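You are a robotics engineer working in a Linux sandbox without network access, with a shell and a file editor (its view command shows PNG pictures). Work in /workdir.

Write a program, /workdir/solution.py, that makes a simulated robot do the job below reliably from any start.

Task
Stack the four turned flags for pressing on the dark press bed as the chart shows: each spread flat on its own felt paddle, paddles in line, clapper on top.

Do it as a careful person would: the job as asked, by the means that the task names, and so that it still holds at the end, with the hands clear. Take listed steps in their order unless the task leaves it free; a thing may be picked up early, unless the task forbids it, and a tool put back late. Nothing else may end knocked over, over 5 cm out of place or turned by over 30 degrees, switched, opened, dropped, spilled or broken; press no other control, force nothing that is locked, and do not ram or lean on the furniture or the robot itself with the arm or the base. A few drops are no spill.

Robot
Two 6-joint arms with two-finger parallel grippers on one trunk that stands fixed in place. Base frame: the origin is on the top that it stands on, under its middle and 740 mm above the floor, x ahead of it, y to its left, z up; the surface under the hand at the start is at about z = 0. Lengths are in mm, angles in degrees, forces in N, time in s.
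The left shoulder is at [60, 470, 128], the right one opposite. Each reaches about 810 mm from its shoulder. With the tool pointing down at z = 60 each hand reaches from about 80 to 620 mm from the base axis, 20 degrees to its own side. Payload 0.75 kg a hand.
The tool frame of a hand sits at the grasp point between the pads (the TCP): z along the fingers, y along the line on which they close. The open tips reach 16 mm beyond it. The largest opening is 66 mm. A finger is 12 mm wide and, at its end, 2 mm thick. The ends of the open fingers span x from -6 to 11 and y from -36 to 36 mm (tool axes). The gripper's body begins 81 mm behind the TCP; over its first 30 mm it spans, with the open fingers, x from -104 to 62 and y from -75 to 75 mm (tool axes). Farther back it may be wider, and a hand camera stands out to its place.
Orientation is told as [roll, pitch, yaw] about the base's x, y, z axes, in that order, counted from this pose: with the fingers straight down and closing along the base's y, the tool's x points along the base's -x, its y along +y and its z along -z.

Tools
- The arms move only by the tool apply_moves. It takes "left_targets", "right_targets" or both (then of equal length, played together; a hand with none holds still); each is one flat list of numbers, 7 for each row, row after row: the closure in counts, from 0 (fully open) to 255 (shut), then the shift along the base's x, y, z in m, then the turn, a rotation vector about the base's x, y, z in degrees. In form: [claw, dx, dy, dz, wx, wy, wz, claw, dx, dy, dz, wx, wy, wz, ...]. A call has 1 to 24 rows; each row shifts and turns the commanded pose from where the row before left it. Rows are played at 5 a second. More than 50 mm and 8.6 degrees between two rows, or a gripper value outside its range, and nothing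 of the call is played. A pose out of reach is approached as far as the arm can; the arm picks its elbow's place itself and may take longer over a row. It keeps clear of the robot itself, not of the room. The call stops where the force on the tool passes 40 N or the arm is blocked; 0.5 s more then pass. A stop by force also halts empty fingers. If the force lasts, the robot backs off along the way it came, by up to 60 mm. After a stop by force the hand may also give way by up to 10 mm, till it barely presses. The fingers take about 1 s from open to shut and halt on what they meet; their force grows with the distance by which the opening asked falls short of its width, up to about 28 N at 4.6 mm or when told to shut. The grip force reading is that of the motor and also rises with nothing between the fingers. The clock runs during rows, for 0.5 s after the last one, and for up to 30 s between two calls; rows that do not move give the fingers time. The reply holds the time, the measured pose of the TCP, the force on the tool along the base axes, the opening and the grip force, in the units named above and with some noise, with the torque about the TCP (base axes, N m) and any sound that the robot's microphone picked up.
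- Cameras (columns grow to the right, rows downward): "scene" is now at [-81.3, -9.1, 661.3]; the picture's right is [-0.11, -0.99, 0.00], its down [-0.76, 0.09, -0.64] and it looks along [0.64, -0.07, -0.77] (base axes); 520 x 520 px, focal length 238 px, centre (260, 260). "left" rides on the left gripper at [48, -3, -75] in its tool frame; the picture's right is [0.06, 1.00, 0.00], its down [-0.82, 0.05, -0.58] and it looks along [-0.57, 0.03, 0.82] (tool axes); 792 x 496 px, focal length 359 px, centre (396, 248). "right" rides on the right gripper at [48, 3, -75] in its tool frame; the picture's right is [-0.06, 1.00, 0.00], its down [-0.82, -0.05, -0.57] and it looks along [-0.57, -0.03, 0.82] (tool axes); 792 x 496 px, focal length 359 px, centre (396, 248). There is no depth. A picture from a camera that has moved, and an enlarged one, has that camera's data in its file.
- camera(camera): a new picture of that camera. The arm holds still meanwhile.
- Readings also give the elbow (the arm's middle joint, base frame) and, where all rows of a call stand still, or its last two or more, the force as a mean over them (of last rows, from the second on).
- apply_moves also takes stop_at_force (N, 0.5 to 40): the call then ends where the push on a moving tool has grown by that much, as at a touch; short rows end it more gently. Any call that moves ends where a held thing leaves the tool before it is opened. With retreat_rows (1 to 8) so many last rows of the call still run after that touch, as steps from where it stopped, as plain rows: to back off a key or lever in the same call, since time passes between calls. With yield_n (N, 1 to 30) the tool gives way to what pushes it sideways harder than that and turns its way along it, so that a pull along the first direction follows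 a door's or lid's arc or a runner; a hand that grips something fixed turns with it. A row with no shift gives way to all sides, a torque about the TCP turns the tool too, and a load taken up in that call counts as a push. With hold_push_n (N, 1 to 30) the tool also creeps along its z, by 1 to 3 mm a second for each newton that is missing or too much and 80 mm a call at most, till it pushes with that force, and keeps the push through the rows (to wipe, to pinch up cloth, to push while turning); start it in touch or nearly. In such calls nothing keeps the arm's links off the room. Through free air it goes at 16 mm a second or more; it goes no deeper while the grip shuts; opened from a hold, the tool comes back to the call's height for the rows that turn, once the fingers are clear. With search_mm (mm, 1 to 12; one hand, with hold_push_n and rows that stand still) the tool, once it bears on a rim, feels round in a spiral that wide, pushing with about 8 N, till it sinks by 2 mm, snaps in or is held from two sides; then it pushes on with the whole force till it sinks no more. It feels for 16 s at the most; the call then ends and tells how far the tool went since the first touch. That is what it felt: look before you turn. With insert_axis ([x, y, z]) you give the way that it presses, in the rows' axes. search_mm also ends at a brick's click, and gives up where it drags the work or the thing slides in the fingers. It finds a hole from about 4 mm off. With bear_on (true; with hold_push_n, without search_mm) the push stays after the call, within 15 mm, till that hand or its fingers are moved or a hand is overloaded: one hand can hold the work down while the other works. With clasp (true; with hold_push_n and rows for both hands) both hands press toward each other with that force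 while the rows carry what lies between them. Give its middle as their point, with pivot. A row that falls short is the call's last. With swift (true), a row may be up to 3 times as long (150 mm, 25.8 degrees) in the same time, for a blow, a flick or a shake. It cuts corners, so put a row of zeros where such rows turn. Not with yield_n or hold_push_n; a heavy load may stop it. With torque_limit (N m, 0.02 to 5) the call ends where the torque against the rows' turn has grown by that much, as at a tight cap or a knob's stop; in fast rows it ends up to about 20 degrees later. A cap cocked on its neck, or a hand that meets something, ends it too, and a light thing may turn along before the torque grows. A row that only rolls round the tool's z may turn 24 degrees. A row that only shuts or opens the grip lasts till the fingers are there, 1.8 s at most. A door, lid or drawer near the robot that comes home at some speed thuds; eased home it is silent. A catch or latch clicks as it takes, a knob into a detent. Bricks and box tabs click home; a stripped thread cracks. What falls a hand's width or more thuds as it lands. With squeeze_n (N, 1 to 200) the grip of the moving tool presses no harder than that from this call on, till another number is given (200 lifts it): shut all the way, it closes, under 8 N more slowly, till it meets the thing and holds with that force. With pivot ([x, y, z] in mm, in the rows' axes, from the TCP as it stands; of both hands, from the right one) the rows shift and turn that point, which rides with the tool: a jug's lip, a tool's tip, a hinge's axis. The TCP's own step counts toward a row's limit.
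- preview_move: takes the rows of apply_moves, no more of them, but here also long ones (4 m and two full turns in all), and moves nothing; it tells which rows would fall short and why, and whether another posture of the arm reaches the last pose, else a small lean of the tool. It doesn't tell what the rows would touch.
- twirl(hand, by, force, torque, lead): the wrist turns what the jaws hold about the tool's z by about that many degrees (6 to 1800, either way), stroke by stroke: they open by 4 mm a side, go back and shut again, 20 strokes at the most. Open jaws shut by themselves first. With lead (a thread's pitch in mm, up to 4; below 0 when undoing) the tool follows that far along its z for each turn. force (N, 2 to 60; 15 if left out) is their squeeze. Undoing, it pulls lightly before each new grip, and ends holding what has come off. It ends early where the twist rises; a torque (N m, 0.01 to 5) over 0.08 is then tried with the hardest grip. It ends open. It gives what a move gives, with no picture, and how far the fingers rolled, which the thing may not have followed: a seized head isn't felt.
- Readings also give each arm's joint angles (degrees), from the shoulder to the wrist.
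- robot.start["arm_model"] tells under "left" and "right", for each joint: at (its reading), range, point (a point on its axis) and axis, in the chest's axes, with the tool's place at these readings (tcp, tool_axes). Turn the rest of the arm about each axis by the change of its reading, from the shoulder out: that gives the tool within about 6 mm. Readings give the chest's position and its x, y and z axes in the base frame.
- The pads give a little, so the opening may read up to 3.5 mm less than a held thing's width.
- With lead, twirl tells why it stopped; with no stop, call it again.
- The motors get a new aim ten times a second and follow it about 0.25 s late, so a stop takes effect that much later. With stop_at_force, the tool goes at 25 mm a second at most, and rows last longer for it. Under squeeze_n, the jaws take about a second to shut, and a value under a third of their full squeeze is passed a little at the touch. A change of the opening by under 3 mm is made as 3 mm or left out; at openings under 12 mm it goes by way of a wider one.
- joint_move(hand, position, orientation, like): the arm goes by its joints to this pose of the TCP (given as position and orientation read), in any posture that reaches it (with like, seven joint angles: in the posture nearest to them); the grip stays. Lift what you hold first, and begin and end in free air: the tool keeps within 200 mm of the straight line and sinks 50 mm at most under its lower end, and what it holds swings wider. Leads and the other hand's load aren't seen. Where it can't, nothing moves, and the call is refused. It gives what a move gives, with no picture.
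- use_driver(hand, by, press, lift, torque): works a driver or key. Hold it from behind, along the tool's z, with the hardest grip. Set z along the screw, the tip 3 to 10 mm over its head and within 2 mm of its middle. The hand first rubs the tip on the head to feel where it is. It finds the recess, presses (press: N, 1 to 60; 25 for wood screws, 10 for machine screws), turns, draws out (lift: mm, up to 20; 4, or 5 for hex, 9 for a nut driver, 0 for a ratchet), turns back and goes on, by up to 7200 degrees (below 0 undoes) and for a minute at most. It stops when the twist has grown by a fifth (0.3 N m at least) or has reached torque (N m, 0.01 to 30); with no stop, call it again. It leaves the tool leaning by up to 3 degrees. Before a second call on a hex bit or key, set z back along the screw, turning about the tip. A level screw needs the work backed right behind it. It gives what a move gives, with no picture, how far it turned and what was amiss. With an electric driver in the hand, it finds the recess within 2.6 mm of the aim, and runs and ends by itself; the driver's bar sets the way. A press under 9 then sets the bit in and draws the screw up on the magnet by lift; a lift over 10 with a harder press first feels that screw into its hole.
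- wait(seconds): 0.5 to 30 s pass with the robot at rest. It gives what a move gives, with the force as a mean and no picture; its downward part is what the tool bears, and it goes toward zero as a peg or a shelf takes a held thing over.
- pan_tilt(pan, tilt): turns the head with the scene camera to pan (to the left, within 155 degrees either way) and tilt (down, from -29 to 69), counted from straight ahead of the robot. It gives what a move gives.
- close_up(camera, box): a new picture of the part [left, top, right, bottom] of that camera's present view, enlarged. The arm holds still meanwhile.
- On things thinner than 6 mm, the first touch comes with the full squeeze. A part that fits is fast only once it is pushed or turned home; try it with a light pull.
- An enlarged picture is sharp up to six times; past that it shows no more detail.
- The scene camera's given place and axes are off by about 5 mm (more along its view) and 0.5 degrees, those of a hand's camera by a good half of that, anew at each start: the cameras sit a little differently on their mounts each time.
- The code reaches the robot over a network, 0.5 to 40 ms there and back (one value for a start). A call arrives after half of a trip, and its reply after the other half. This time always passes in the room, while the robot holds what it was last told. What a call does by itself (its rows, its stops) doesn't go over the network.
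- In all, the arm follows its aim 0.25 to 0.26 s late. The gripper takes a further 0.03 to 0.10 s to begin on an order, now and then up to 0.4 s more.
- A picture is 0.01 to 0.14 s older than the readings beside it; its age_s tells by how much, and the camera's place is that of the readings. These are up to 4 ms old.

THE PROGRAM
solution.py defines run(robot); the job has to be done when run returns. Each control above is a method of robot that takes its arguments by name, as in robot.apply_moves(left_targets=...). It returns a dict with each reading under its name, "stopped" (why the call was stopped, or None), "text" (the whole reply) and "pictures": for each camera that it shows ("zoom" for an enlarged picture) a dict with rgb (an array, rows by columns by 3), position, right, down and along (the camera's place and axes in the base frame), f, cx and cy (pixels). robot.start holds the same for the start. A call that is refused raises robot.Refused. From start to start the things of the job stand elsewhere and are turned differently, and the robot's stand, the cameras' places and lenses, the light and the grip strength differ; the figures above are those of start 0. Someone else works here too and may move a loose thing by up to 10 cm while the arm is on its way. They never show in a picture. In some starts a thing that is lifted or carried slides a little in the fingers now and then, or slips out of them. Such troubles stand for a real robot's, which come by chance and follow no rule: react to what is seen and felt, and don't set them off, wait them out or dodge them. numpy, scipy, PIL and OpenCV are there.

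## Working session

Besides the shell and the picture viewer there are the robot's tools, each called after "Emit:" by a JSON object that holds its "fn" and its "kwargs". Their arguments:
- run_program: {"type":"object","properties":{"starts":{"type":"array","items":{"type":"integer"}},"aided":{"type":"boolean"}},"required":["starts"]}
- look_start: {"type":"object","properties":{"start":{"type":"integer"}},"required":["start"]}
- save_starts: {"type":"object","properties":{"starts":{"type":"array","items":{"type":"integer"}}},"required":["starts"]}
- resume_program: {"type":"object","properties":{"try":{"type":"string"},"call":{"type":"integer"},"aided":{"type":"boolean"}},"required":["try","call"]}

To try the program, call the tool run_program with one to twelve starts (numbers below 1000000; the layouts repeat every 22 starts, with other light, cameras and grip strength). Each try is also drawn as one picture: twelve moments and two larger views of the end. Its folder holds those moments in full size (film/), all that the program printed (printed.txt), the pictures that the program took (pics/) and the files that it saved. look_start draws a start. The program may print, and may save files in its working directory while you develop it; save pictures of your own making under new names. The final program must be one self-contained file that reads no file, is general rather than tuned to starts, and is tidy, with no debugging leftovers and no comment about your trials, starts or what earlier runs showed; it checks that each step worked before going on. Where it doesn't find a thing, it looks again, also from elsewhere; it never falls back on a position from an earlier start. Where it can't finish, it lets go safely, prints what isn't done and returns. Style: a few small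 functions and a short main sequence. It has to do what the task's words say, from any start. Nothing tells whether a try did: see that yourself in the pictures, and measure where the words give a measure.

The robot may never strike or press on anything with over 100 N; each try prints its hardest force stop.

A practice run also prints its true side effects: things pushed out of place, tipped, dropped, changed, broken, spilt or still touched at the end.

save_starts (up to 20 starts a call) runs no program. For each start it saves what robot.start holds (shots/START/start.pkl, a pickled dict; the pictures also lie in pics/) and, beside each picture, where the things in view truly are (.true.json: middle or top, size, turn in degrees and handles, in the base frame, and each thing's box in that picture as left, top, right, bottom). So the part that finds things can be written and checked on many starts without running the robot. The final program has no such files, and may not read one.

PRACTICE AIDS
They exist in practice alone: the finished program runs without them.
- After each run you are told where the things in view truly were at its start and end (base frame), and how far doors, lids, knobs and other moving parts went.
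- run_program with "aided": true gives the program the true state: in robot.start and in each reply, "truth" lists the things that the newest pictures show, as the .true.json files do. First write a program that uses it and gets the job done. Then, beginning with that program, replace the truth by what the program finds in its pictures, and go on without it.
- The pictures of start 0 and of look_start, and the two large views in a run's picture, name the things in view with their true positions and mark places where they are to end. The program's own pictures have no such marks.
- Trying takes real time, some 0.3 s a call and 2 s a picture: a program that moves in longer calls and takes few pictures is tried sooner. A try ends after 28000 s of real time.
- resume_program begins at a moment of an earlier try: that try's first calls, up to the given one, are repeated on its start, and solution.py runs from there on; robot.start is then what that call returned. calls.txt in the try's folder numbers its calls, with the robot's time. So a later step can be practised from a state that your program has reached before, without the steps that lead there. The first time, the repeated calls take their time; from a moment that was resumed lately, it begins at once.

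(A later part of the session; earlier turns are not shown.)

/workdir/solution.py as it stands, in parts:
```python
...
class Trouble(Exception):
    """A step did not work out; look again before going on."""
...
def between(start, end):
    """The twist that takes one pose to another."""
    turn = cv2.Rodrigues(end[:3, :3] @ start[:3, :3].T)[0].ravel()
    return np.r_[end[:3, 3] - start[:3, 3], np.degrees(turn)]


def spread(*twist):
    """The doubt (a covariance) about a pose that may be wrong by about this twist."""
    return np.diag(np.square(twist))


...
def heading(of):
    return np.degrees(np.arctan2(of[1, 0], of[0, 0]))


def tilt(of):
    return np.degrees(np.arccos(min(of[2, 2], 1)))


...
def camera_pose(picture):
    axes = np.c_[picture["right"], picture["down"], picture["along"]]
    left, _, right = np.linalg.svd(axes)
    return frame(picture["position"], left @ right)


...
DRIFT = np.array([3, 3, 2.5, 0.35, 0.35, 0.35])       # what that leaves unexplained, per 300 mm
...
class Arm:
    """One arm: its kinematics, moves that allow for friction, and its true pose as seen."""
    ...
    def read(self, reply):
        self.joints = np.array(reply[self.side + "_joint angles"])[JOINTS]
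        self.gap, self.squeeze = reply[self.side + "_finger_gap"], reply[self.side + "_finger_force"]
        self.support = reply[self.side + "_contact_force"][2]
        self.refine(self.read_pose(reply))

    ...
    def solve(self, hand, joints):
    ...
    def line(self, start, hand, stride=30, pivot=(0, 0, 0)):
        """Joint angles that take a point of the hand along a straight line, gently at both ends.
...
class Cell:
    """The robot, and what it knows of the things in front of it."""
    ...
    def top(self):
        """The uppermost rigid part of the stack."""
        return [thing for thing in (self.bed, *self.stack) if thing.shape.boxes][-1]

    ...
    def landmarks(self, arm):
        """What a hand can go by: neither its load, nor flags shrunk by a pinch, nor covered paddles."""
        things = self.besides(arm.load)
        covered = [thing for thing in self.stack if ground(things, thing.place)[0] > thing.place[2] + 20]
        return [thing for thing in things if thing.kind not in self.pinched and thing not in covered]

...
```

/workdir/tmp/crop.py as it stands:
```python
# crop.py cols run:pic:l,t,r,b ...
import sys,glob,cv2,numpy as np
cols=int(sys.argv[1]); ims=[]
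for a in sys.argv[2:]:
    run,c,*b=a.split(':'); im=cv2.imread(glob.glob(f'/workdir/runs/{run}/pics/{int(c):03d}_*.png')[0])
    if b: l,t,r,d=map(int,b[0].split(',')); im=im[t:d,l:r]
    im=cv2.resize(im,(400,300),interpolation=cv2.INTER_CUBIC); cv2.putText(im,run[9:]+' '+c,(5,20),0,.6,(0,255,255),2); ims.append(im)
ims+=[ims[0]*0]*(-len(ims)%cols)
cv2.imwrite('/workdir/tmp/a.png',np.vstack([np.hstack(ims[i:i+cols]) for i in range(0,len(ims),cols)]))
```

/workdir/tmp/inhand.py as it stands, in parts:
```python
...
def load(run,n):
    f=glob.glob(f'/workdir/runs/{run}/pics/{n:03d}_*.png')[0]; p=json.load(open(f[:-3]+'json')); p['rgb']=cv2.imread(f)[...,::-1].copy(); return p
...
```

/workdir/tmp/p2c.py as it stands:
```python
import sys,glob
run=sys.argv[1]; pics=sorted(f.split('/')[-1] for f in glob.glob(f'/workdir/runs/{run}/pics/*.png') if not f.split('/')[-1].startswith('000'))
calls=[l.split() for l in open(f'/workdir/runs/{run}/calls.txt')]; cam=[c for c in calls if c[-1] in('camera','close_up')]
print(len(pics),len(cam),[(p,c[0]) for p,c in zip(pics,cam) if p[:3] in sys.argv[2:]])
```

Emit:
{"fn": "run_program", "kwargs": {"starts": [19008,19121,19234,19347,19460,19573,19686,19799,19912,20025,20138,20251], "aided": false}}

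```text
start 19008: the program ran to its end; ended at 416 s after 335 calls; force stops 0; side effects: none; picture: runs/077_start19008/film.png
truly, at the start (base frame, mm): felt paddle middle [277.0, -47.0, 19.0], turned -91.0 degrees; felt paddle middle [278.0, 83.0, 19.0], turned -91.0 degrees; felt paddle middle [280.0, 213.0, 19.0], turned -91.0 degrees; felt paddle middle [266.0, 360.0, 19.0], turned -91.0 degrees; turned deer flag middle [394.0, -505.0, 1.0], its own corners [[420.0, -543.0, 1.0], [420.0, -467.0, 1.0], [320.0, -505.0, 1.0], [320.0, -505.0, 1.0]], 100% lying open; turned holly flag middle [267.0, -396.0, 1.0], its own corners [[291.0, -435.0, 1.0], [295.0, -360.0, 1.0], [194.0, -393.0, 0.0], [194.0, -393.0, 0.0]], 100% lying open; turned star flag middle [395.0, -394.0, 1.0], its own corners [[422.0, -432.0, 1.0], [421.0, -356.0, 1.0], [322.0, -394.0, 0.0], [322.0, -394.0, 0.0]], 100% lying open; turned forest flag middle [259.0, -521.0, 1.0], its own corners [[272.0, -564.0, 1.0], [296.0, -493.0, 1.0], [189.0, -499.0, 0.0], [189.0, -499.0, 0.0]], 100% lying open; wooden clapper middle [429.0, -49.0, 40.0], turned -172.0 degrees; dark press bed middle [319.0, -324.0, 22.0], turned 22.0 degrees
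truly, at the end (base frame, mm): felt paddle middle [307.0, -288.0, 41.0], turned -80.0 degrees; felt paddle middle [309.0, -288.0, 55.0], turned -80.0 degrees; felt paddle middle [308.0, -288.0, 68.0], turned -80.0 degrees; felt paddle middle [308.0, -288.0, 81.0], turned -80.0 degrees; wooden clapper middle [325.0, -281.0, 116.0], turned 100.0 degrees; dark press bed middle [315.0, -282.0, 23.0], turned 12.0 degrees
The stack is complete.

start 19121: the program ran to its end; ended at 434 s after 351 calls; force stops 0; side effects: none; picture: runs/077_start19121/film.png
truly, at the start (base frame, mm): felt paddle middle [286.0, -42.0, 19.0], turned -91.0 degrees; felt paddle middle [287.0, 88.0, 19.0], turned -91.0 degrees; felt paddle middle [228.0, 219.0, 19.0], turned 83.0 degrees; felt paddle middle [247.0, 400.0, 19.0], turned 5.0 degrees; turned deer flag middle [394.0, -505.0, 1.0], its own corners [[420.0, -543.0, 1.0], [420.0, -467.0, 1.0], [320.0, -505.0, 1.0], [320.0, -505.0, 1.0]], 100% lying open; turned holly flag middle [267.0, -396.0, 1.0], its own corners [[291.0, -435.0, 1.0], [294.0, -360.0, 1.0], [193.0, -393.0, 0.0], [193.0, -393.0, 0.0]], 100% lying open; turned star flag middle [395.0, -394.0, 1.0], its own corners [[422.0, -432.0, 1.0], [420.0, -356.0, 1.0], [322.0, -394.0, 0.0], [322.0, -394.0, 0.0]], 100% lying open; turned forest flag middle [259.0, -521.0, 1.0], its own corners [[272.0, -565.0, 1.0], [295.0, -493.0, 1.0], [189.0, -500.0, 0.0], [189.0, -500.0, 0.0]], 100% lying open; wooden clapper middle [451.0, 116.0, 40.0], turned 83.0 degrees; dark press bed middle [315.0, -247.0, 24.0], turned 14.0 degrees
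truly, at the end (base frame, mm): felt paddle middle [308.0, -250.0, 43.0], turned -76.0 degrees; felt paddle middle [308.0, -250.0, 56.0], turned -76.0 degrees; felt paddle middle [307.0, -249.0, 69.0], turned -76.0 degrees; felt paddle middle [305.0, -250.0, 82.0], turned -76.0 degrees; wooden clapper middle [320.0, -246.0, 117.0], turned -76.0 degrees; dark press bed middle [315.0, -247.0, 24.0], turned 14.0 degrees
The stack is complete.

start 19234: the program ran to its end; ended at 415 s after 332 calls; force stops 0; side effects: none; picture: runs/077_start19234/film.png
truly, at the start (base frame, mm): felt paddle middle [276.0, -53.0, 19.0], turned -90.0 degrees; felt paddle middle [277.0, 77.0, 19.0], turned -90.0 degrees; felt paddle middle [251.0, 212.0, 19.0], turned -99.0 degrees; felt paddle middle [283.0, 382.0, 19.0], turned -10.0 degrees; turned deer flag middle [394.0, -505.0, 1.0], its own corners [[420.0, -543.0, 1.0], [420.0, -467.0, 1.0], [320.0, -505.0, 1.0], [320.0, -505.0, 1.0]], 100% lying open; turned holly flag middle [267.0, -396.0, 1.0], its own corners [[291.0, -435.0, 1.0], [294.0, -360.0, 1.0], [194.0, -393.0, 0.0], [194.0, -393.0, 0.0]], 100% lying open; turned star flag middle [395.0, -394.0, 1.0], its own corners [[422.0, -432.0, 1.0], [421.0, -356.0, 1.0], [322.0, -394.0, 0.0], [322.0, -394.0, 0.0]], 100% lying open; turned forest flag middle [259.0, -521.0, 1.0], its own corners [[272.0, -564.0, 1.0], [296.0, -493.0, 1.0], [189.0, -499.0, 0.0], [189.0, -499.0, 0.0]], 100% lying open; wooden clapper middle [441.0, 12.0, 40.0], turned 0.0 degrees; dark press bed middle [321.0, -282.0, 24.0], turned 159.0 degrees
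truly, at the end (base frame, mm): felt paddle middle [326.0, -245.0, 43.0], turned -112.0 degrees; felt paddle middle [325.0, -244.0, 56.0], turned -112.0 degrees; felt paddle middle [326.0, -242.0, 69.0], turned -112.0 degrees; felt paddle middle [326.0, -240.0, 82.0], turned -112.0 degrees; wooden clapper middle [347.0, -245.0, 117.0], turned 69.0 degrees; dark press bed middle [332.0, -248.0, 24.0], turned 158.0 degrees
The stack is complete.

start 19347: the program ran to its end; ended at 370 s after 324 calls; force stops 0; side effects: none; picture: runs/077_start19347/film.png
truly, at the start (base frame, mm): felt paddle middle [288.0, -34.0, 19.0], turned -90.0 degrees; felt paddle middle [287.0, 96.0, 19.0], turned -90.0 degrees; felt paddle middle [286.0, 226.0, 19.0], turned -90.0 degrees; felt paddle middle [277.0, 405.0, 19.0], turned -150.0 degrees; turned deer flag middle [394.0, -505.0, 1.0], its own corners [[420.0, -543.0, 1.0], [420.0, -467.0, 1.0], [320.0, -505.0, 1.0], [320.0, -505.0, 1.0]], 100% lying open; turned holly flag middle [267.0, -396.0, 1.0], its own corners [[291.0, -435.0, 1.0], [294.0, -360.0, 1.0], [194.0, -393.0, 0.0], [194.0, -393.0, 0.0]], 100% lying open; turned star flag middle [395.0, -394.0, 1.0], its own corners [[422.0, -432.0, 1.0], [421.0, -356.0, 1.0], [322.0, -394.0, 0.0], [322.0, -394.0, 0.0]], 100% lying open; turned forest flag middle [259.0, -521.0, 1.0], its own corners [[272.0, -564.0, 1.0], [296.0, -493.0, 1.0], [189.0, -499.0, 0.0], [189.0, -499.0, 0.0]], 100% lying open; wooden clapper middle [452.0, 32.0, 40.0], turned 0.0 degrees; dark press bed middle [321.0, -222.0, 24.0], turned 11.0 degrees
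truly, at the end (base frame, mm): felt paddle middle [315.0, -223.0, 43.0], turned -79.0 degrees; felt paddle middle [312.0, -223.0, 56.0], turned -78.0 degrees; felt paddle middle [310.0, -223.0, 69.0], turned -78.0 degrees; felt paddle middle [309.0, -222.0, 82.0], turned -78.0 degrees; wooden clapper middle [323.0, -210.0, 117.0], turned -78.0 degrees; dark press bed middle [321.0, -222.0, 24.0], turned 11.0 degrees
The stack is complete.

start 19460: the program ran to its end; ended at 484 s after 406 calls; force stops 0; side effects: none; picture: runs/077_start19460/film.png
truly, at the start (base frame, mm): felt paddle middle [278.0, -59.0, 19.0], turned -89.0 degrees; felt paddle middle [276.0, 71.0, 19.0], turned -89.0 degrees; felt paddle middle [273.0, 201.0, 19.0], turned -89.0 degrees; felt paddle middle [245.0, 357.0, 19.0], turned -55.0 degrees; turned deer flag middle [394.0, -505.0, 1.0], its own corners [[420.0, -543.0, 1.0], [420.0, -467.0, 1.0], [320.0, -505.0, 1.0], [320.0, -505.0, 1.0]], 100% lying open; turned holly flag middle [267.0, -396.0, 1.0], its own corners [[291.0, -435.0, 1.0], [294.0, -360.0, 1.0], [193.0, -393.0, 0.0], [193.0, -393.0, 0.0]], 100% lying open; turned star flag middle [395.0, -394.0, 1.0], its own corners [[422.0, -432.0, 1.0], [420.0, -356.0, 1.0], [322.0, -394.0, 0.0], [322.0, -394.0, 0.0]], 100% lying open; turned forest flag middle [259.0, -521.0, 1.0], its own corners [[272.0, -565.0, 1.0], [295.0, -493.0, 1.0], [189.0, -500.0, 0.0], [189.0, -500.0, 0.0]], 100% lying open; wooden clapper middle [433.0, 91.0, 40.0], turned 85.0 degrees; dark press bed middle [312.0, -238.0, 24.0], turned -89.0 degrees; blue project board middle [336.0, 37.0, 6.0], turned -89.0 degrees; pressing chart middle [627.0, 69.0, 133.0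], turned -90.0 degrees
truly, at the end (base frame, mm): felt paddle middle [304.0, -240.0, 43.0], turned -88.0 degrees; felt paddle middle [303.0, -241.0, 56.0], turned -88.0 degrees; felt paddle middle [301.0, -242.0, 69.0], turned -88.0 degrees; felt paddle middle [300.0, -241.0, 82.0], turned -87.0 degrees; wooden clapper middle [316.0, -240.0, 117.0], turned -87.0 degrees; dark press bed middle [311.0, -238.0, 24.0], turned -89.0 degrees
Looking again: the right arm was stopped: stopped in row 8 (right hand): the held thing left the tool; the commanded pose is now the measured one
Looking again: the left arm was stopped: stopped in row 5 (left hand): the held thing left the tool; the commanded pose is now the measured one
The stack is complete.

start 19573: the program ran to its end; ended at 394 s after 319 calls; force stops 0; side effects: none; picture: runs/077_start19573/film.png
truly, at the start (base frame, mm): felt paddle middle [236.0, -48.0, 19.0], turned -87.0 degrees; felt paddle middle [271.0, 86.0, 19.0], turned -92.0 degrees; felt paddle middle [276.0, 216.0, 19.0], turned -92.0 degrees; felt paddle middle [292.0, 377.0, 19.0], turned 39.0 degrees; turned deer flag middle [394.0, -505.0, 1.0], its own corners [[420.0, -543.0, 1.0], [420.0, -467.0, 1.0], [320.0, -505.0, 1.0], [320.0, -505.0, 1.0]], 100% lying open; turned holly flag middle [267.0, -396.0, 1.0], its own corners [[291.0, -435.0, 1.0], [294.0, -360.0, 1.0], [194.0, -393.0, 0.0], [194.0, -393.0, 0.0]], 100% lying open; turned star flag middle [395.0, -394.0, 1.0], its own corners [[422.0, -432.0, 1.0], [421.0, -356.0, 1.0], [322.0, -394.0, 0.0], [322.0, -394.0, 0.0]], 100% lying open; turned forest flag middle [259.0, -521.0, 1.0], its own corners [[272.0, -564.0, 1.0], [296.0,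 -493.0, 1.0], [189.0, -499.0, 0.0], [189.0, -499.0, 0.0]], 100% lying open; wooden clapper middle [434.0, 15.0, 40.0], turned -2.0 degrees; dark press bed middle [312.0, -268.0, 24.0], turned -69.0 degrees
truly, at the end (base frame, mm): felt paddle middle [285.0, -225.0, 43.0], turned -69.0 degrees; felt paddle middle [283.0, -224.0, 56.0], turned -69.0 degrees; felt paddle middle [283.0, -223.0, 69.0], turned -70.0 degrees; felt paddle middle [283.0, -221.0, 82.0], turned -69.0 degrees; wooden clapper middle [298.0, -218.0, 117.0], turned -69.0 degrees; dark press bed middle [292.0, -224.0, 24.0], turned -70.0 degrees
The stack is complete.

start 19686: the program ran to its end; ended at 533 s after 435 calls; force stops 0; side effects: none; picture: runs/077_start19686/film.png
truly, at the start (base frame, mm): felt paddle middle [273.0, -59.0, 19.0], turned -88.0 degrees; felt paddle middle [198.0, 92.0, 19.0], turned -91.0 degrees; felt paddle middle [266.0, 201.0, 19.0], turned -88.0 degrees; felt paddle middle [262.0, 331.0, 19.0], turned -88.0 degrees; turned deer flag middle [394.0, -505.0, 1.0], its own corners [[420.0, -543.0, 1.0], [420.0, -467.0, 1.0], [320.0, -505.0, 1.0], [320.0, -505.0, 1.0]], 100% lying open; turned holly flag middle [267.0, -396.0, 1.0], its own corners [[291.0, -435.0, 1.0], [294.0, -360.0, 1.0], [194.0, -393.0, 0.0], [194.0, -393.0, 0.0]], 100% lying open; turned star flag middle [395.0, -394.0, 1.0], its own corners [[422.0, -432.0, 1.0], [421.0, -356.0, 1.0], [322.0, -394.0, 0.0], [322.0, -394.0, 0.0]], 100% lying open; turned forest flag middle [259.0, -521.0, 1.0], its own corners [[272.0, -564.0, 1.0], [296.0, -493.0, 1.0], [189.0, -499.0, 0.0], [189.0, -499.0, 0.0]], 100% lying open; wooden clapper middle [436.0,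 11.0, 40.0], turned 2.0 degrees; dark press bed middle [322.0, -312.0, 23.0], turned -103.0 degrees; blue project board middle [330.0, 38.0, 6.0], turned -88.0 degrees; pressing chart middle [619.0, 114.0, 133.0], turned -88.0 degrees
truly, at the end (base frame, mm): felt paddle middle [312.0, -276.0, 42.0], turned -95.0 degrees; felt paddle middle [312.0, -274.0, 55.0], turned -96.0 degrees; felt paddle middle [312.0, -274.0, 68.0], turned -96.0 degrees; felt paddle middle [309.0, -274.0, 81.0], turned -95.0 degrees; wooden clapper middle [332.0, -271.0, 116.0], turned 84.0 degrees; dark press bed middle [319.0, -274.0, 23.0], turned -95.0 degrees
Looking again: the left arm was stopped: stopped in row 4 (left hand): the held thing left the tool; the commanded pose is now the measured one
Looking again: the right arm was stopped: stopped in row 6 (right hand): the held thing left the tool; the commanded pose is now the measured one
The stack is complete.

start 19799: the program ran to its end; ended at 1513 s after 1092 calls; force stops 0; side effects: none; picture: runs/077_start19799/film.png
truly, at the start (base frame, mm): felt paddle middle [282.0, -53.0, 19.0], turned -89.0 degrees; felt paddle middle [280.0, 77.0, 19.0], turned -89.0 degrees; felt paddle middle [278.0, 207.0, 19.0], turned -89.0 degrees; felt paddle middle [271.0, 371.0, 19.0], turned 33.0 degrees; turned deer flag middle [394.0, -505.0, 1.0], its own corners [[420.0, -543.0, 1.0], [420.0, -467.0, 1.0], [320.0, -505.0, 1.0], [320.0, -505.0, 1.0]], 100% lying open; turned holly flag middle [267.0, -396.0, 1.0], its own corners [[291.0, -435.0, 1.0], [294.0, -360.0, 1.0], [194.0, -393.0, 0.0], [194.0, -393.0, 0.0]], 100% lying open; turned star flag middle [395.0, -394.0, 1.0], its own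 corners [[422.0, -432.0, 1.0], [421.0, -356.0, 1.0], [322.0, -394.0, 0.0], [322.0, -394.0, 0.0]], 100% lying open; turned forest flag middle [259.0, -521.0, 1.0], its own corners [[272.0, -564.0, 1.0], [296.0, -493.0, 1.0], [189.0, -499.0, 0.0], [189.0, -499.0, 0.0]], 100% lying open; wooden clapper middle [431.0, 189.0, 40.0], turned -3.0 degrees; dark press bed middle [357.0, -228.0, 24.0], turned 171.0 degrees; blue project board middle [341.0, 43.0, 6.0], turned -89.0 degrees; pressing chart middle [627.0, 23.0, 133.0], turned -90.0 degrees
truly, at the end (base frame, mm): felt paddle middle [353.0, -226.0, 43.0], turned -99.0 degrees; felt paddle middle [356.0, -229.0, 56.0], turned -93.0 degrees; felt paddle middle [360.0, -212.0, 70.0], turned -80.0 degrees; felt paddle middle [351.0, -214.0, 83.0], turned -102.0 degrees; turned star flag middle [395.0, -394.0, 1.0], its own corners [[422.0, -432.0, 1.0], [421.0, -356.0, 1.0], [322.0, -394.0, 0.0], [322.0, -394.0, 0.0]], 100% lying open; turned forest flag middle [259.0, -521.0, 1.0], its own corners [[272.0, -564.0, 1.0], [296.0, -493.0, 1.0], [189.0, -499.0, 0.0], [189.0, -499.0, 0.0]], 100% lying open; wooden clapper middle [431.0, 189.0, 40.0], turned -3.0 degrees; dark press bed middle [357.0, -228.0, 24.0], turned 171.0 degrees
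Looking again: the paddle doesn't come to sit on the stack
Looking again: the stack is not as it was left
Looking again: the paddle doesn't come to sit on the stack
Looking again: the paddle doesn't come to sit on the stack
Looking again: the stack is not as high as it seemed
Looking again: the stack is not as high as it seemed
Looking again: the stack is not as high as it seemed
Looking again: the stack is not as high as it seemed
Looking again: the stack is not as high as it seemed
Not stacked: paddle, deer, paddle, holly, paddle, star, paddle, forest, clapper

start 19912: the program ran to its end; ended at 408 s after 347 calls; force stops 0; side effects: none; picture: runs/077_start19912/film.png
truly, at the start (base frame, mm): felt paddle middle [210.0, -53.0, 19.0], turned 84.0 degrees; felt paddle middle [281.0, 72.0, 19.0], turned -91.0 degrees; felt paddle middle [258.0, 206.0, 19.0], turned -77.0 degrees; felt paddle middle [218.0, 374.0, 19.0], turned -81.0 degrees; turned deer flag middle [394.0, -505.0, 1.0], its own corners [[420.0, -543.0, 1.0], [420.0, -467.0, 1.0], [320.0, -505.0, 1.0], [320.0, -505.0, 1.0]], 100% lying open; turned holly flag middle [267.0, -396.0, 1.0], its own corners [[291.0, -435.0, 1.0], [294.0, -360.0, 1.0], [194.0, -393.0, 0.0], [194.0, -393.0, 0.0]], 100% lying open; turned star flag middle [395.0, -394.0, 1.0], its own corners [[422.0, -432.0, 1.0], [421.0, -356.0, 1.0], [322.0, -394.0, 0.0], [322.0, -394.0, 0.0]], 100% lying open; turned forest flag middle [259.0, -521.0, 1.0], its own corners [[272.0, -564.0, 1.0], [296.0, -493.0, 1.0], [189.0, -499.0, 0.0], [189.0, -499.0, 0.0]], 100% lying open; wooden clapper middle [445.0, 4.0, 40.0], turned -1.0 degrees; dark press bed middle [326.0, -260.0, 24.0], turned 49.0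 degrees
truly, at the end (base frame, mm): felt paddle middle [318.0, -255.0, 43.0], turned -132.0 degrees; felt paddle middle [319.0, -257.0, 56.0], turned -132.0 degrees; felt paddle middle [321.0, -255.0, 69.0], turned -131.0 degrees; felt paddle middle [321.0, -254.0, 83.0], turned -130.0 degrees; wooden clapper middle [334.0, -266.0, 117.0], turned 50.0 degrees; dark press bed middle [326.0, -260.0, 24.0], turned 49.0 degrees
Looking again: the left arm fell short of [176. 374.  31.]
The stack is complete.

start 20025: the program ran to its end; ended at 479 s after 386 calls; force stops 0; side effects: none; picture: runs/077_start20025/film.png
truly, at the start (base frame, mm): felt paddle middle [283.0, -87.0, 19.0], turned -111.0 degrees; felt paddle middle [286.0, 65.0, 19.0], turned -90.0 degrees; felt paddle middle [287.0, 195.0, 19.0], turned -90.0 degrees; felt paddle middle [287.0, 325.0, 19.0], turned -90.0 degrees; turned deer flag middle [394.0, -505.0, 1.0], its own corners [[420.0, -543.0, 1.0], [420.0, -467.0, 1.0], [320.0, -505.0, 1.0], [320.0, -505.0, 1.0]], 100% lying open; turned holly flag middle [267.0, -396.0, 1.0], its own corners [[291.0, -435.0, 1.0], [294.0, -360.0, 1.0], [194.0, -393.0, 0.0], [194.0, -393.0, 0.0]], 100% lying open; turned star flag middle [395.0, -394.0, 1.0], its own corners [[422.0, -432.0, 1.0], [421.0, -356.0, 1.0], [322.0, -394.0, 0.0], [322.0, -394.0, 0.0]], 100% lying open; turned forest flag middle [259.0, -521.0, 1.0], its own corners [[272.0, -564.0, 1.0], [296.0, -493.0, 1.0], [189.0, -499.0, 0.0], [189.0, -499.0, 0.0]], 100% lying open; wooden clapper middle [451.0, 56.0, 40.0], turned -101.0 degrees; dark press bed middle [311.0, -313.0, 23.0], turned -87.0 degrees; blue project board middle [346.0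, 29.0, 6.0], turned -90.0 degrees; pressing chart middle [625.0, 50.0, 133.0], turned -90.0 degrees
truly, at the end (base frame, mm): felt paddle middle [306.0, -283.0, 41.0], turned -90.0 degrees; felt paddle middle [307.0, -283.0, 55.0], turned -90.0 degrees; felt paddle middle [305.0, -280.0, 68.0], turned -89.0 degrees; felt paddle middle [304.0, -280.0, 81.0], turned -89.0 degrees; turned forest flag middle [355.0, -283.0, 87.0], its own corners [[376.0, -321.0, 86.0], [385.0, -248.0, 88.0], [283.0, -275.0, 87.0], [283.0, -275.0, 87.0]], 100% lying open; wooden clapper middle [322.0, -281.0, 116.0], turned 91.0 degrees; dark press bed middle [315.0, -274.0, 23.0], turned -90.0 degrees
Looking again: the left arm was stopped: stopped in row 9 (left hand): the held thing left the tool; the commanded pose is now the measured one
The stack is complete.

start 20138: the program ran to its end; ended at 489 s after 356 calls; force stops 0; side effects: none; picture: runs/077_start20138/film.png
truly, at the start (base frame, mm): felt paddle middle [283.0, -28.0, 19.0], turned -91.0 degrees; felt paddle middle [285.0, 102.0, 19.0], turned -91.0 degrees; felt paddle middle [285.0, 256.0, 19.0], turned 100.0 degrees; felt paddle middle [217.0, 442.0, 19.0], turned 166.0 degrees; turned deer flag middle [394.0, -505.0, 1.0], its own corners [[420.0, -543.0, 1.0], [420.0, -467.0, 1.0], [320.0, -505.0, 1.0], [320.0, -505.0, 1.0]], 100% lying open; turned holly flag middle [267.0, -396.0, 1.0], its own corners [[291.0, -435.0, 1.0], [294.0, -360.0, 1.0], [193.0, -393.0, 0.0], [193.0, -393.0, 0.0]], 100% lying open; turned star flag middle [395.0, -394.0, 1.0], its own corners [[422.0, -432.0, 1.0], [420.0, -356.0, 1.0], [322.0, -394.0, 0.0], [322.0, -394.0, 0.0]], 100%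 lying open; turned forest flag middle [259.0, -521.0, 1.0], its own corners [[272.0, -565.0, 1.0], [295.0, -493.0, 1.0], [189.0, -500.0, 0.0], [189.0, -500.0, 0.0]], 100% lying open; wooden clapper middle [449.0, 34.0, 40.0], turned -1.0 degrees; dark press bed middle [325.0, -221.0, 24.0], turned -11.0 degrees; blue project board middle [345.0, 66.0, 6.0], turned -91.0 degrees; pressing chart middle [625.0, 50.0, 133.0], turned -90.0 degrees
truly, at the end (base frame, mm): felt paddle middle [317.0, -221.0, 43.0], turned -101.0 degrees; felt paddle middle [316.0, -220.0, 56.0], turned -102.0 degrees; felt paddle middle [315.0, -220.0, 69.0], turned -101.0 degrees; felt paddle middle [315.0, -223.0, 82.0], turned -101.0 degrees; wooden clapper middle [333.0, -224.0, 117.0], turned 79.0 degrees; dark press bed middle [325.0, -221.0, 24.0], turned -11.0 degrees
Looking again: no hand can get at the paddle
Looking again: the paddle has slipped in the fingers
While putting back: the paddle has slipped in the fingers
The stack is complete.

start 20251: the program ran to its end; ended at 403 s after 331 calls; force stops 0; side effects: none; picture: runs/077_start20251/film.png
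truly, at the start (base frame, mm): felt paddle middle [282.0, -35.0, 19.0], turned -90.0 degrees; felt paddle middle [281.0, 95.0, 19.0], turned -90.0 degrees; felt paddle middle [280.0, 225.0, 19.0], turned -90.0 degrees; felt paddle middle [266.0, 403.0, 19.0], turned 99.0 degrees; turned deer flag middle [394.0, -505.0, 1.0], its own corners [[420.0, -543.0, 1.0], [420.0, -467.0, 1.0], [320.0, -505.0, 1.0], [320.0, -505.0, 1.0]], 100% lying open; turned holly flag middle [267.0, -396.0, 1.0], its own corners [[291.0, -435.0, 1.0], [294.0, -360.0, 1.0], [194.0, -393.0, 0.0], [194.0, -393.0, 0.0]], 100% lying open; turned star flag middle [395.0, -394.0, 1.0], its own corners [[422.0, -432.0, 1.0], [421.0, -356.0, 1.0], [322.0, -394.0, 0.0], [322.0, -394.0, 0.0]], 100% lying open; turned forest flag middle [259.0, -521.0, 1.0], its own corners [[272.0, -564.0, 1.0], [296.0, -493.0, 1.0], [189.0, -499.0, 0.0], [189.0, -499.0, 0.0]], 100% lying open; wooden clapper middle [444.0, 132.0, 40.0], turned -2.0 degrees; dark press bed middle [320.0, -247.0, 24.0], turned -101.0 degrees; blue project board middle [341.0, 61.0, 6.0], turned -90.0 degrees; pressing chart middle [625.0, 95.0, 133.0], turned -92.0 degrees
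truly, at the end (base frame, mm): felt paddle middle [312.0, -246.0, 43.0], turned -101.0 degrees; felt paddle middle [311.0, -244.0, 56.0], turned -100.0 degrees; felt paddle middle [311.0, -242.0, 69.0], turned -100.0 degrees; felt paddle middle [310.0, -241.0, 82.0], turned -100.0 degrees; wooden clapper middle [332.0, -244.0, 117.0], turned -100.0 degrees; dark press bed middle [320.0, -247.0, 24.0], turned -101.0 degrees
The stack is complete.
```

```bash
cd /workdir && ls runs/077_start19799/pics | grep png | sed 's/.png//; s/_right/R/; s/_left/L/; s/_scene/S/; s/_zoom/Z/' | sort -n | tr '\n' ' ' | cut -c1-1500; python3 tmp/layers.py 130 077_start19799:353:-226:-99
```

```text
000L 000R 000S 006S 007Z 008Z 009Z 012R 014R 020R 022R 026R 037R 040R 042R 057R 059R 066R 069R 071R 080R 083R 087R 101R 105R 107R 118R 120R 127R 129R 131R 143R 146L 149L 154L 156L 159L 171L 173Z 174Z 175Z 178R 180R 185R 187R 192R 207R 209R 211R 213R 215R 217R 219R 222R 224R 226R 228R 230R 232R 235Z 236Z 237Z 240L 242L 247L 249L 251L 263L 265Z 266Z 267Z 268Z 269Z 270Z 273R 275R 280R 282R 285R 296R 298R 300R 305R 307R 310R 319R 321R 323R 328R 330R 333R 344R 346R 348R 353R 355R 358R 368R 370R 373R 378R 380R 383R 391R 393R 395R 401R 403R 406R 414R 416R 418R 423R 425R 428R 439R 441R 443R 448R 450R 454R 463R 466Z 467Z 468Z 470R 472R 477R 480R 483R 496R 499Z 500Z 501Z 504R 506R 511R 513R 518R 527R 529R 531R 537R 539R 543R 552R 554R 556R 561R 563R 567R 575R 577R 579R 585R 587R 590R 600R 602R 604R 609R 611R 615R 623R 626R 628R 633R 635R 638R 647R 649R 651R 656R 658R 662R 673R 675R 677R 682R 684R 687R 696R 699Z 700Z 701Z 705R 707R 712R 714R 716R 731R 735Z 736Z 737Z 741R 743R 749R 751R 755R 765R 768R 770R 789R 792Z 793Z 794Z 798R 800R 805R 807R 810R 827R 831Z 832Z 833Z 837R 839R 845R 847R 851R 861R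 864R 866R 879R 882Z 883Z 884Z 888R 890R 895R 897R 899R 913R 917Z 918Z 919Z 923R 925R 930R 932R 937R 947R 950R 952R 967R 970Z 971Z 972Z 976R 978R 983R 985R 988R 1000R 1004Z 1005Z 1006Z 1010R 1012R 1017R 1019R 1023R 1033R 1036R 1038R 1052R 1055Z 1056Z 1057Z 1061R 1063R 1068R 1070R 1074R 1089R 1093Z 1094Z 1095Z 1099R 1101R 1106R 1108R 1113R 1123R 1126R 1128R 1142R 1145Z 1146Z 1147Z 
```

View /workdir/tmp/a.png

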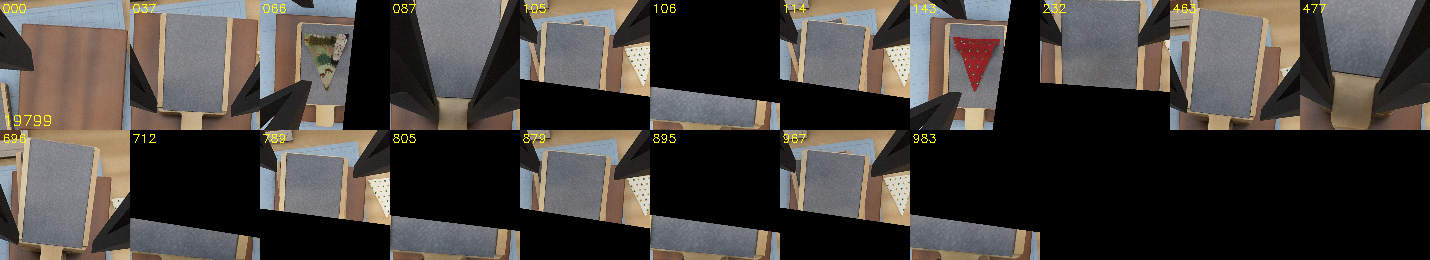

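```bash
cd /workdir && R=077_start19799; python3 tmp/crop.py 4 $R:187 $R:192 $R:207 $R:209 $R:211 $R:213 $R:215 $R:217 $R:219 $R:222 $R:232 $R:237; python3 tmp/p2c.py $R 173 178 192 207 209 211 232 235 240 273
```

```text
287 287 [('173_zoom.png', '244'), ('178_right.png', '254'), ('192_right.png', '273'), ('207_right.png', '275'), ('209_right.png', '278'), ('211_right.png', '286'), ('232_right.png', '321'), ('235_zoom.png', '324'), ('240_left.png', '338'), ('273_right.png', '382')]
```

View /workdir/tmp/a.png

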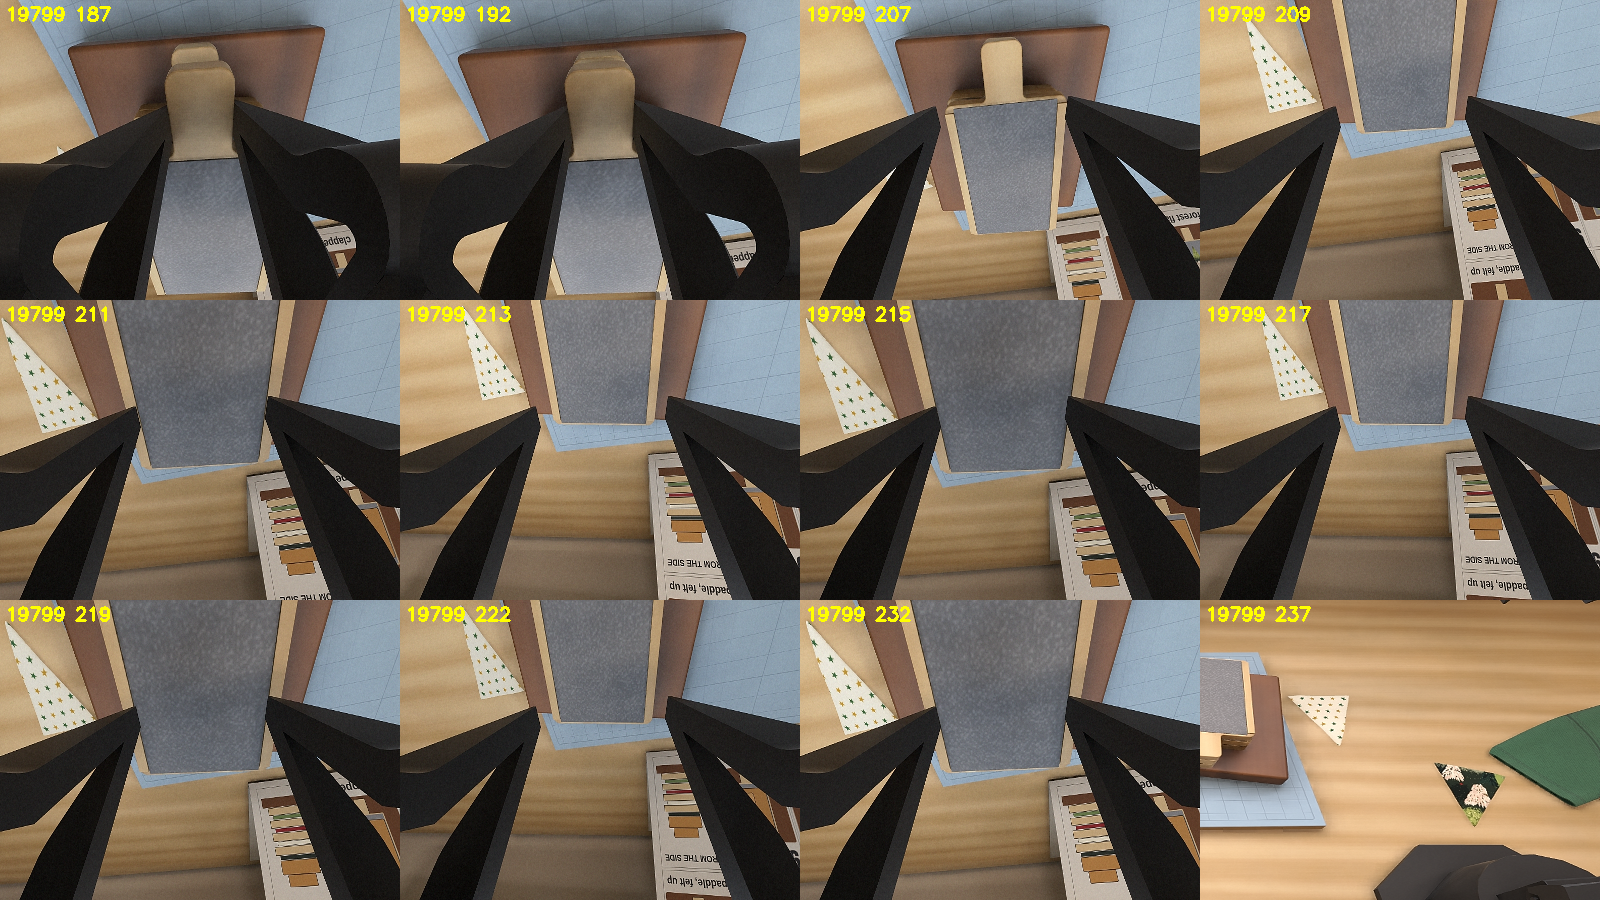

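Emit:
{"fn": "save_starts", "kwargs": {"starts": [19799]}}

```text
shots/19799: start.pkl, pics/000_scene.true.json, pics/000_right.true.json, pics/000_left.true.json
```

```bash
cd /workdir && cat > tmp/replay.py <<'E'
# replay.py RUN FROM TO [solution] : feed a final run's pictures through the program with ideal motions
import sys,json,pickle,glob,types
run,lo,hi=sys.argv[1],int(sys.argv[2]),int(sys.argv[3])
S=types.ModuleType('S'); exec(open(sys.argv[4] if len(sys.argv)>4 else f'/workdir/runs/{run}/solution.py').read(),S.__dict__)
globals().update({k:v for k,v in S.__dict__.items() if k not in('run','__name__')})
np.set_printoptions(precision=1,suppress=True,linewidth=200)
files=sorted((int(f.split('/')[-1].split('_')[0]),f) for f in glob.glob(f'/workdir/runs/{run}/pics/*.png'))
files=[f for f in files if f[0]>0]; N=[0]
class Done(BaseException): pass
def nxt(kind):
    if not files or files[0][0]>hi: raise Done
    n,f=files.pop(0); N[0]=n
    if kind not in f.split('/')[-1]: print('DIVERGED at',n,'wanted',kind); raise Done
    p=json.load(open(f[:-3]+'json')); p['rgb']=cv2.imread(f)[...,::-1].copy(); return p
class R:
    start=pickle.load(open(f'/workdir/shots/{run.split("start")[1]}/start.pkl','rb')); Refused=KeyError
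    def camera(s,camera):
        p=nxt(camera)
        if camera!='scene':
            a=getattr(C[0],camera); a.joints=a.solve(camera_pose(p)@inv(a.mount),a.joints)
        return {'pictures':{camera:p}}
    def close_up(s,camera,box): return {'pictures':{'zoom':nxt('zoom')}}
    def pan_tilt(s,**k): pass
C=[]; _i=Cell.__init__
def init(c,r): C.append(c); _i(c,r)
Cell.__init__=init
def follow(a,hand,stride,pivot=(0,0,0),**k):
    path=a.line(a.joints,hand,stride,pivot)
    if path is None: raise Trouble('no reach')
    t=between(a.pose,hand); a.doubt=a.doubt+(norm(t[:3])/300+norm(t[3:])/90+.01)*spread(*np.zeros(6),*DRIFT); a.joints=path[-1]; a.support=0; return np.zeros(6)
Arm.follow=follow; Arm.touch_down=lambda a,h,f:a.follow(h,4)
def press(a,*x,**k): a.gap,a.squeeze=(5,8) if a.opening==0 and 'squeeze_n' in k else (a.gap,a.squeeze)
Arm.press=press
def fingers(a,o): a.gap,a.squeeze,a.opening=(o or a.opening-25),(0 if o else 20),o
Arm.fingers=fingers
def say(*a):
    if N[0]>=lo: print(N[0],*a)
def brief(p): return '(%.0f %.0f %.1f|%.0f t%.1f)'%(*p[:3,3],heading(p),tilt(p))
def wrap(owner,name,after=None,before=None):
    old=getattr(owner,name)
    def new(*a,**k):
        c=before(*a,**k) if before else None
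        r=old(*a,**k)
        if after: after(c,r,*a,**k)
        return r
    setattr(owner,name,new)
def looked(p,v,c,arm,target=None):
    target=target or arm.load; O=[t for t in c.landmarks(arm) if t is not target]
    say('  look',arm.side[0],between(p,arm.pose),' '.join('%s %d/%d'%(t.kind[:3],t.matched,t.shown) for t in O if t.shown),*(['>',target.kind,'%d/%d'%(target.matched,target.shown),brief(target.pose)] if target else []))
wrap(Cell,'look',looked,lambda c,arm,target=None:arm.pose)
wrap(Cell,'locate',lambda p,r,c,a,t:say('    located',brief(t.pose),'%.1f'%r))
wrap(Cell,'survey',lambda p,r,c:say('survey stack',len(c.stack),*[t.kind[:3]+brief(t.pose) for t in c.things]))
wrap(S,'misfit',lambda p,r,c,t:say('  misfit',r,'top',brief(c.top.pose)) if norm(t.place-c.top.place)<80 else 0)
for nm in('move_rigid','move_flag','slide','pat_down'): wrap(S,nm,None,lambda c,a,t,*x,nm=nm:say(nm,a.side,t.kind,brief(t.pose)))
try: S.run(R())
except Done: pass
E
time python3 tmp/replay.py 077_start19799 170 245 | cut -c1-330
```

```text
171   look l [ 0.5 -1.1  1.8  0.5 -0.3  0. ] boa 141/141 bed 1/1 cla 20/20 > paddle 156/175 (282 -1 12.2|0 t0.2)
171     located (282 -1 12.0|0 t0.0) 0.8
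175 move_rigid right paddle (282 -1 12.0|0 t0.0)
178   look r [ 0.3  2.7  2.4 -0.4 -0.1  0.1] boa 149/149 bed 19/19 cla 28/30 > paddle 161/180 (282 -1 11.4|0 t0.2)
178     located (281 -1 12.0|0 t0.0) 0.9
180   look r [-0.8  1.3  2.4  0.3  0.3 -0.2] boa 51/51 bed 10/10 cla 16/16 > paddle 152/171 (281 -2 11.8|0 t0.4)
180     located (281 -2 12.0|0 t0.0) 0.3
185   look r [ -0.8  -2.2 -11.4  -0.6   0.3   0.6] boa 75/75 > paddle 29/29 (282 -3 80.3|1 t0.9)
187   look r [ 0.7  2.3  2.1  0.4 -0.8 -0.2] boa 22/22 bed 63/63 pad 2/8 > paddle 29/29 (364 -230 95.2|-9 t0.8)
192   look r [-0.8 -0.  -2.  -0.1 -0.6 -0.3] boa 21/21 bed 60/60 pad 0/6 > paddle 29/29 (363 -233 74.9|-10 t0.6)
207   look r [-0.9 -1.   2.8 -0.2 -0.2  0.2] boa 48/48 bed 100/100 sta 3/4 > paddle 164/175 (364 -230 65.0|-7 t4.1)
207     located (364 -230 65.7|-7 t4.1) 6.3
207   misfit [0.  0.5 1.2 0.  1.6 0.5] top (363 -232 49.0|-9 t0.0)
207   misfit [0.  0.5 1.2 0.  1.6 0.5] top (363 -232 49.0|-9 t0.0)
207 pat_down right paddle (364 -230 65.7|-7 t4.1)
209   look r [-2.  -0.9  2.7  0.3  0.2 -0. ] boa 60/60 bed 43/43 sta 66/68 > paddle 103/105 (364 -230 64.3|-7 t3.3)
209     located (364 -230 64.8|-7 t3.3) 1.3
211   look r [-0.2  0.1  2.4  0.3 -0.4 -0.1] boa 8/8 bed 31/31 sta 42/44 > paddle 73/84 (370 -230 66.7|-7 t8.5)
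211     located (369 -230 68.5|-7 t8.5) 10.3
211   misfit [0.9 0.6 2.2 3.2 1.3 0.4] top (363 -232 49.0|-9 t0.0)
211   misfit [0.9 0.6 2.2 3.2 1.3 0.4] top (363 -232 49.0|-9 t0.0)
211 pat_down right paddle (369 -230 68.5|-7 t8.5)
213   look r [ 1.5 -0.9 -2.5  0.2  0.3 -0.2] boa 56/56 bed 42/42 sta 65/67 > paddle 97/97 (364 -230 64.5|-7 t2.8)
213     located (364 -230 64.5|-7 t2.8) 10.0
215   look r [-0.2 -0.3 -1.2 -0.4  0.6  0.2] boa 8/8 bed 30/30 sta 44/45 > paddle 67/82 (370 -230 66.5|-7 t8.2)
215     located (369 -230 68.5|-7 t8.2) 9.7
215   misfit [0.9 0.5 2.2 3.  1.2 0.4] top (363 -232 49.0|-9 t0.0)
215   misfit [0.9 0.5 2.2 3.  1.2 0.4] top (363 -232 49.0|-9 t0.0)
215 pat_down right paddle (369 -230 68.5|-7 t8.2)
217   look r [-0.1  0.8 -1.2  0.6 -0.2 -0. ] boa 55/55 bed 44/44 sta 65/67 > paddle 99/99 (364 -230 64.6|-7 t2.6)
217     located (364 -230 64.6|-7 t2.6) 9.7
219   look r [-1.4  1.5 -1.1 -0.4  0.3 -0. ] boa 6/6 bed 30/30 sta 43/44 > paddle 70/83 (369 -230 66.3|-7 t8.1)
219     located (369 -230 68.4|-7 t8.1) 9.4
219   misfit [0.9 0.6 2.1 3.  1.3 0.4] top (363 -232 49.0|-9 t0.0)
219   misfit [0.9 0.6 2.1 3.  1.3 0.4] top (363 -232 49.0|-9 t0.0)
219 pat_down right paddle (369 -230 68.4|-7 t8.1)
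222   look r [ 0.5  0.2  0.6  0.6 -0.1  0.2] boa 56/56 bed 44/44 sta 65/67 > paddle 97/97 (364 -230 64.5|-7 t2.8)
222     located (364 -230 64.5|-7 t2.8) 9.5
224   look r [-0.9  0.9 -0.3 -0.5  0.2  0.2] boa 8/8 bed 30/30 sta 44/45 > paddle 70/82 (370 -230 66.4|-7 t8.1)
224     located (369 -230 68.3|-7 t8.1) 9.6
224   misfit [0.9 0.5 2.1 3.  1.3 0.4] top (363 -232 49.0|-9 t0.0)
224   misfit [0.9 0.5 2.1 3.  1.3 0.4] top (363 -232 49.0|-9 t0.0)
224 pat_down right paddle (369 -230 68.3|-7 t8.1)
226   look r [-1.6 -1.5  0.8  0.4 -0.4 -0.3] boa 57/57 bed 45/45 sta 65/67 > paddle 99/99 (364 -230 64.6|-7 t2.7)
226     located (364 -230 64.6|-7 t2.7) 9.5
228   look r [-1.7  0.8 -0.2 -0.5  0.3  0.1] boa 8/8 bed 30/30 sta 43/44 > paddle 77/83 (369 -230 65.7|-8 t8.6)
228     located (368 -230 69.1|-8 t8.6) 9.6
228   misfit [0.8 0.6 2.4 3.  1.6 0.3] top (363 -232 49.0|-9 t0.0)
228   misfit [0.8 0.6 2.4 3.  1.6 0.3] top (363 -232 49.0|-9 t0.0)
228 pat_down right paddle (368 -230 69.1|-8 t8.6)
230   look r [-0.4 -1.8  0.2  0.7 -0.   0.1] boa 57/57 bed 43/43 sta 65/67 > paddle 98/100 (364 -230 64.6|-7 t2.9)
230     located (364 -230 64.6|-7 t2.9) 9.7
232   look r [-1.1  0.8  0.3 -0.4  0.2 -0.2] boa 9/9 bed 30/30 sta 43/44 > paddle 77/84 (369 -230 65.7|-8 t8.9)
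232     located (368 -230 69.4|-8 t8.9) 10.1
Looking again: the paddle doesn't come to sit on the stack
237 survey stack 4 boa(338 39 -0.0|1 t0.0) bed(353 -232 12.0|-10 t0.0) pad(364 -233 36.0|-10 t0.0) dee(381 -235 46.7|-7 t0.0) pad(363 -232 49.0|-9 t0.0) hol(381 -234 59.7|-9 t0.0) pad(260 386 12.0|122 t0.0) cla(428 187 12.0|87 t0.0) sta(381 -395 -0.0|0 t0.0) for(245 -519 -0.0|-18 t0.1)
237 move_rigid left paddle (260 386 12.0|122 t0.0)
240   look l [ 3.5 -1.7  3.6 -0.4 -0.5 -0.1] boa 49/49 > paddle 176/180 (259 386 11.8|122 t0.8)
240     located (259 386 12.0|122 t0.0) 1.7
242   look l [-0.3 -0.3  1.6 -0.2 -0.3  0.2] boa 20/20 > paddle 161/170 (259 386 12.2|122 t0.9)
242     located (258 387 12.0|122 t0.0) 0.9
real	0m53.854s
user	0m58.463s
sys	0m0.285s
```

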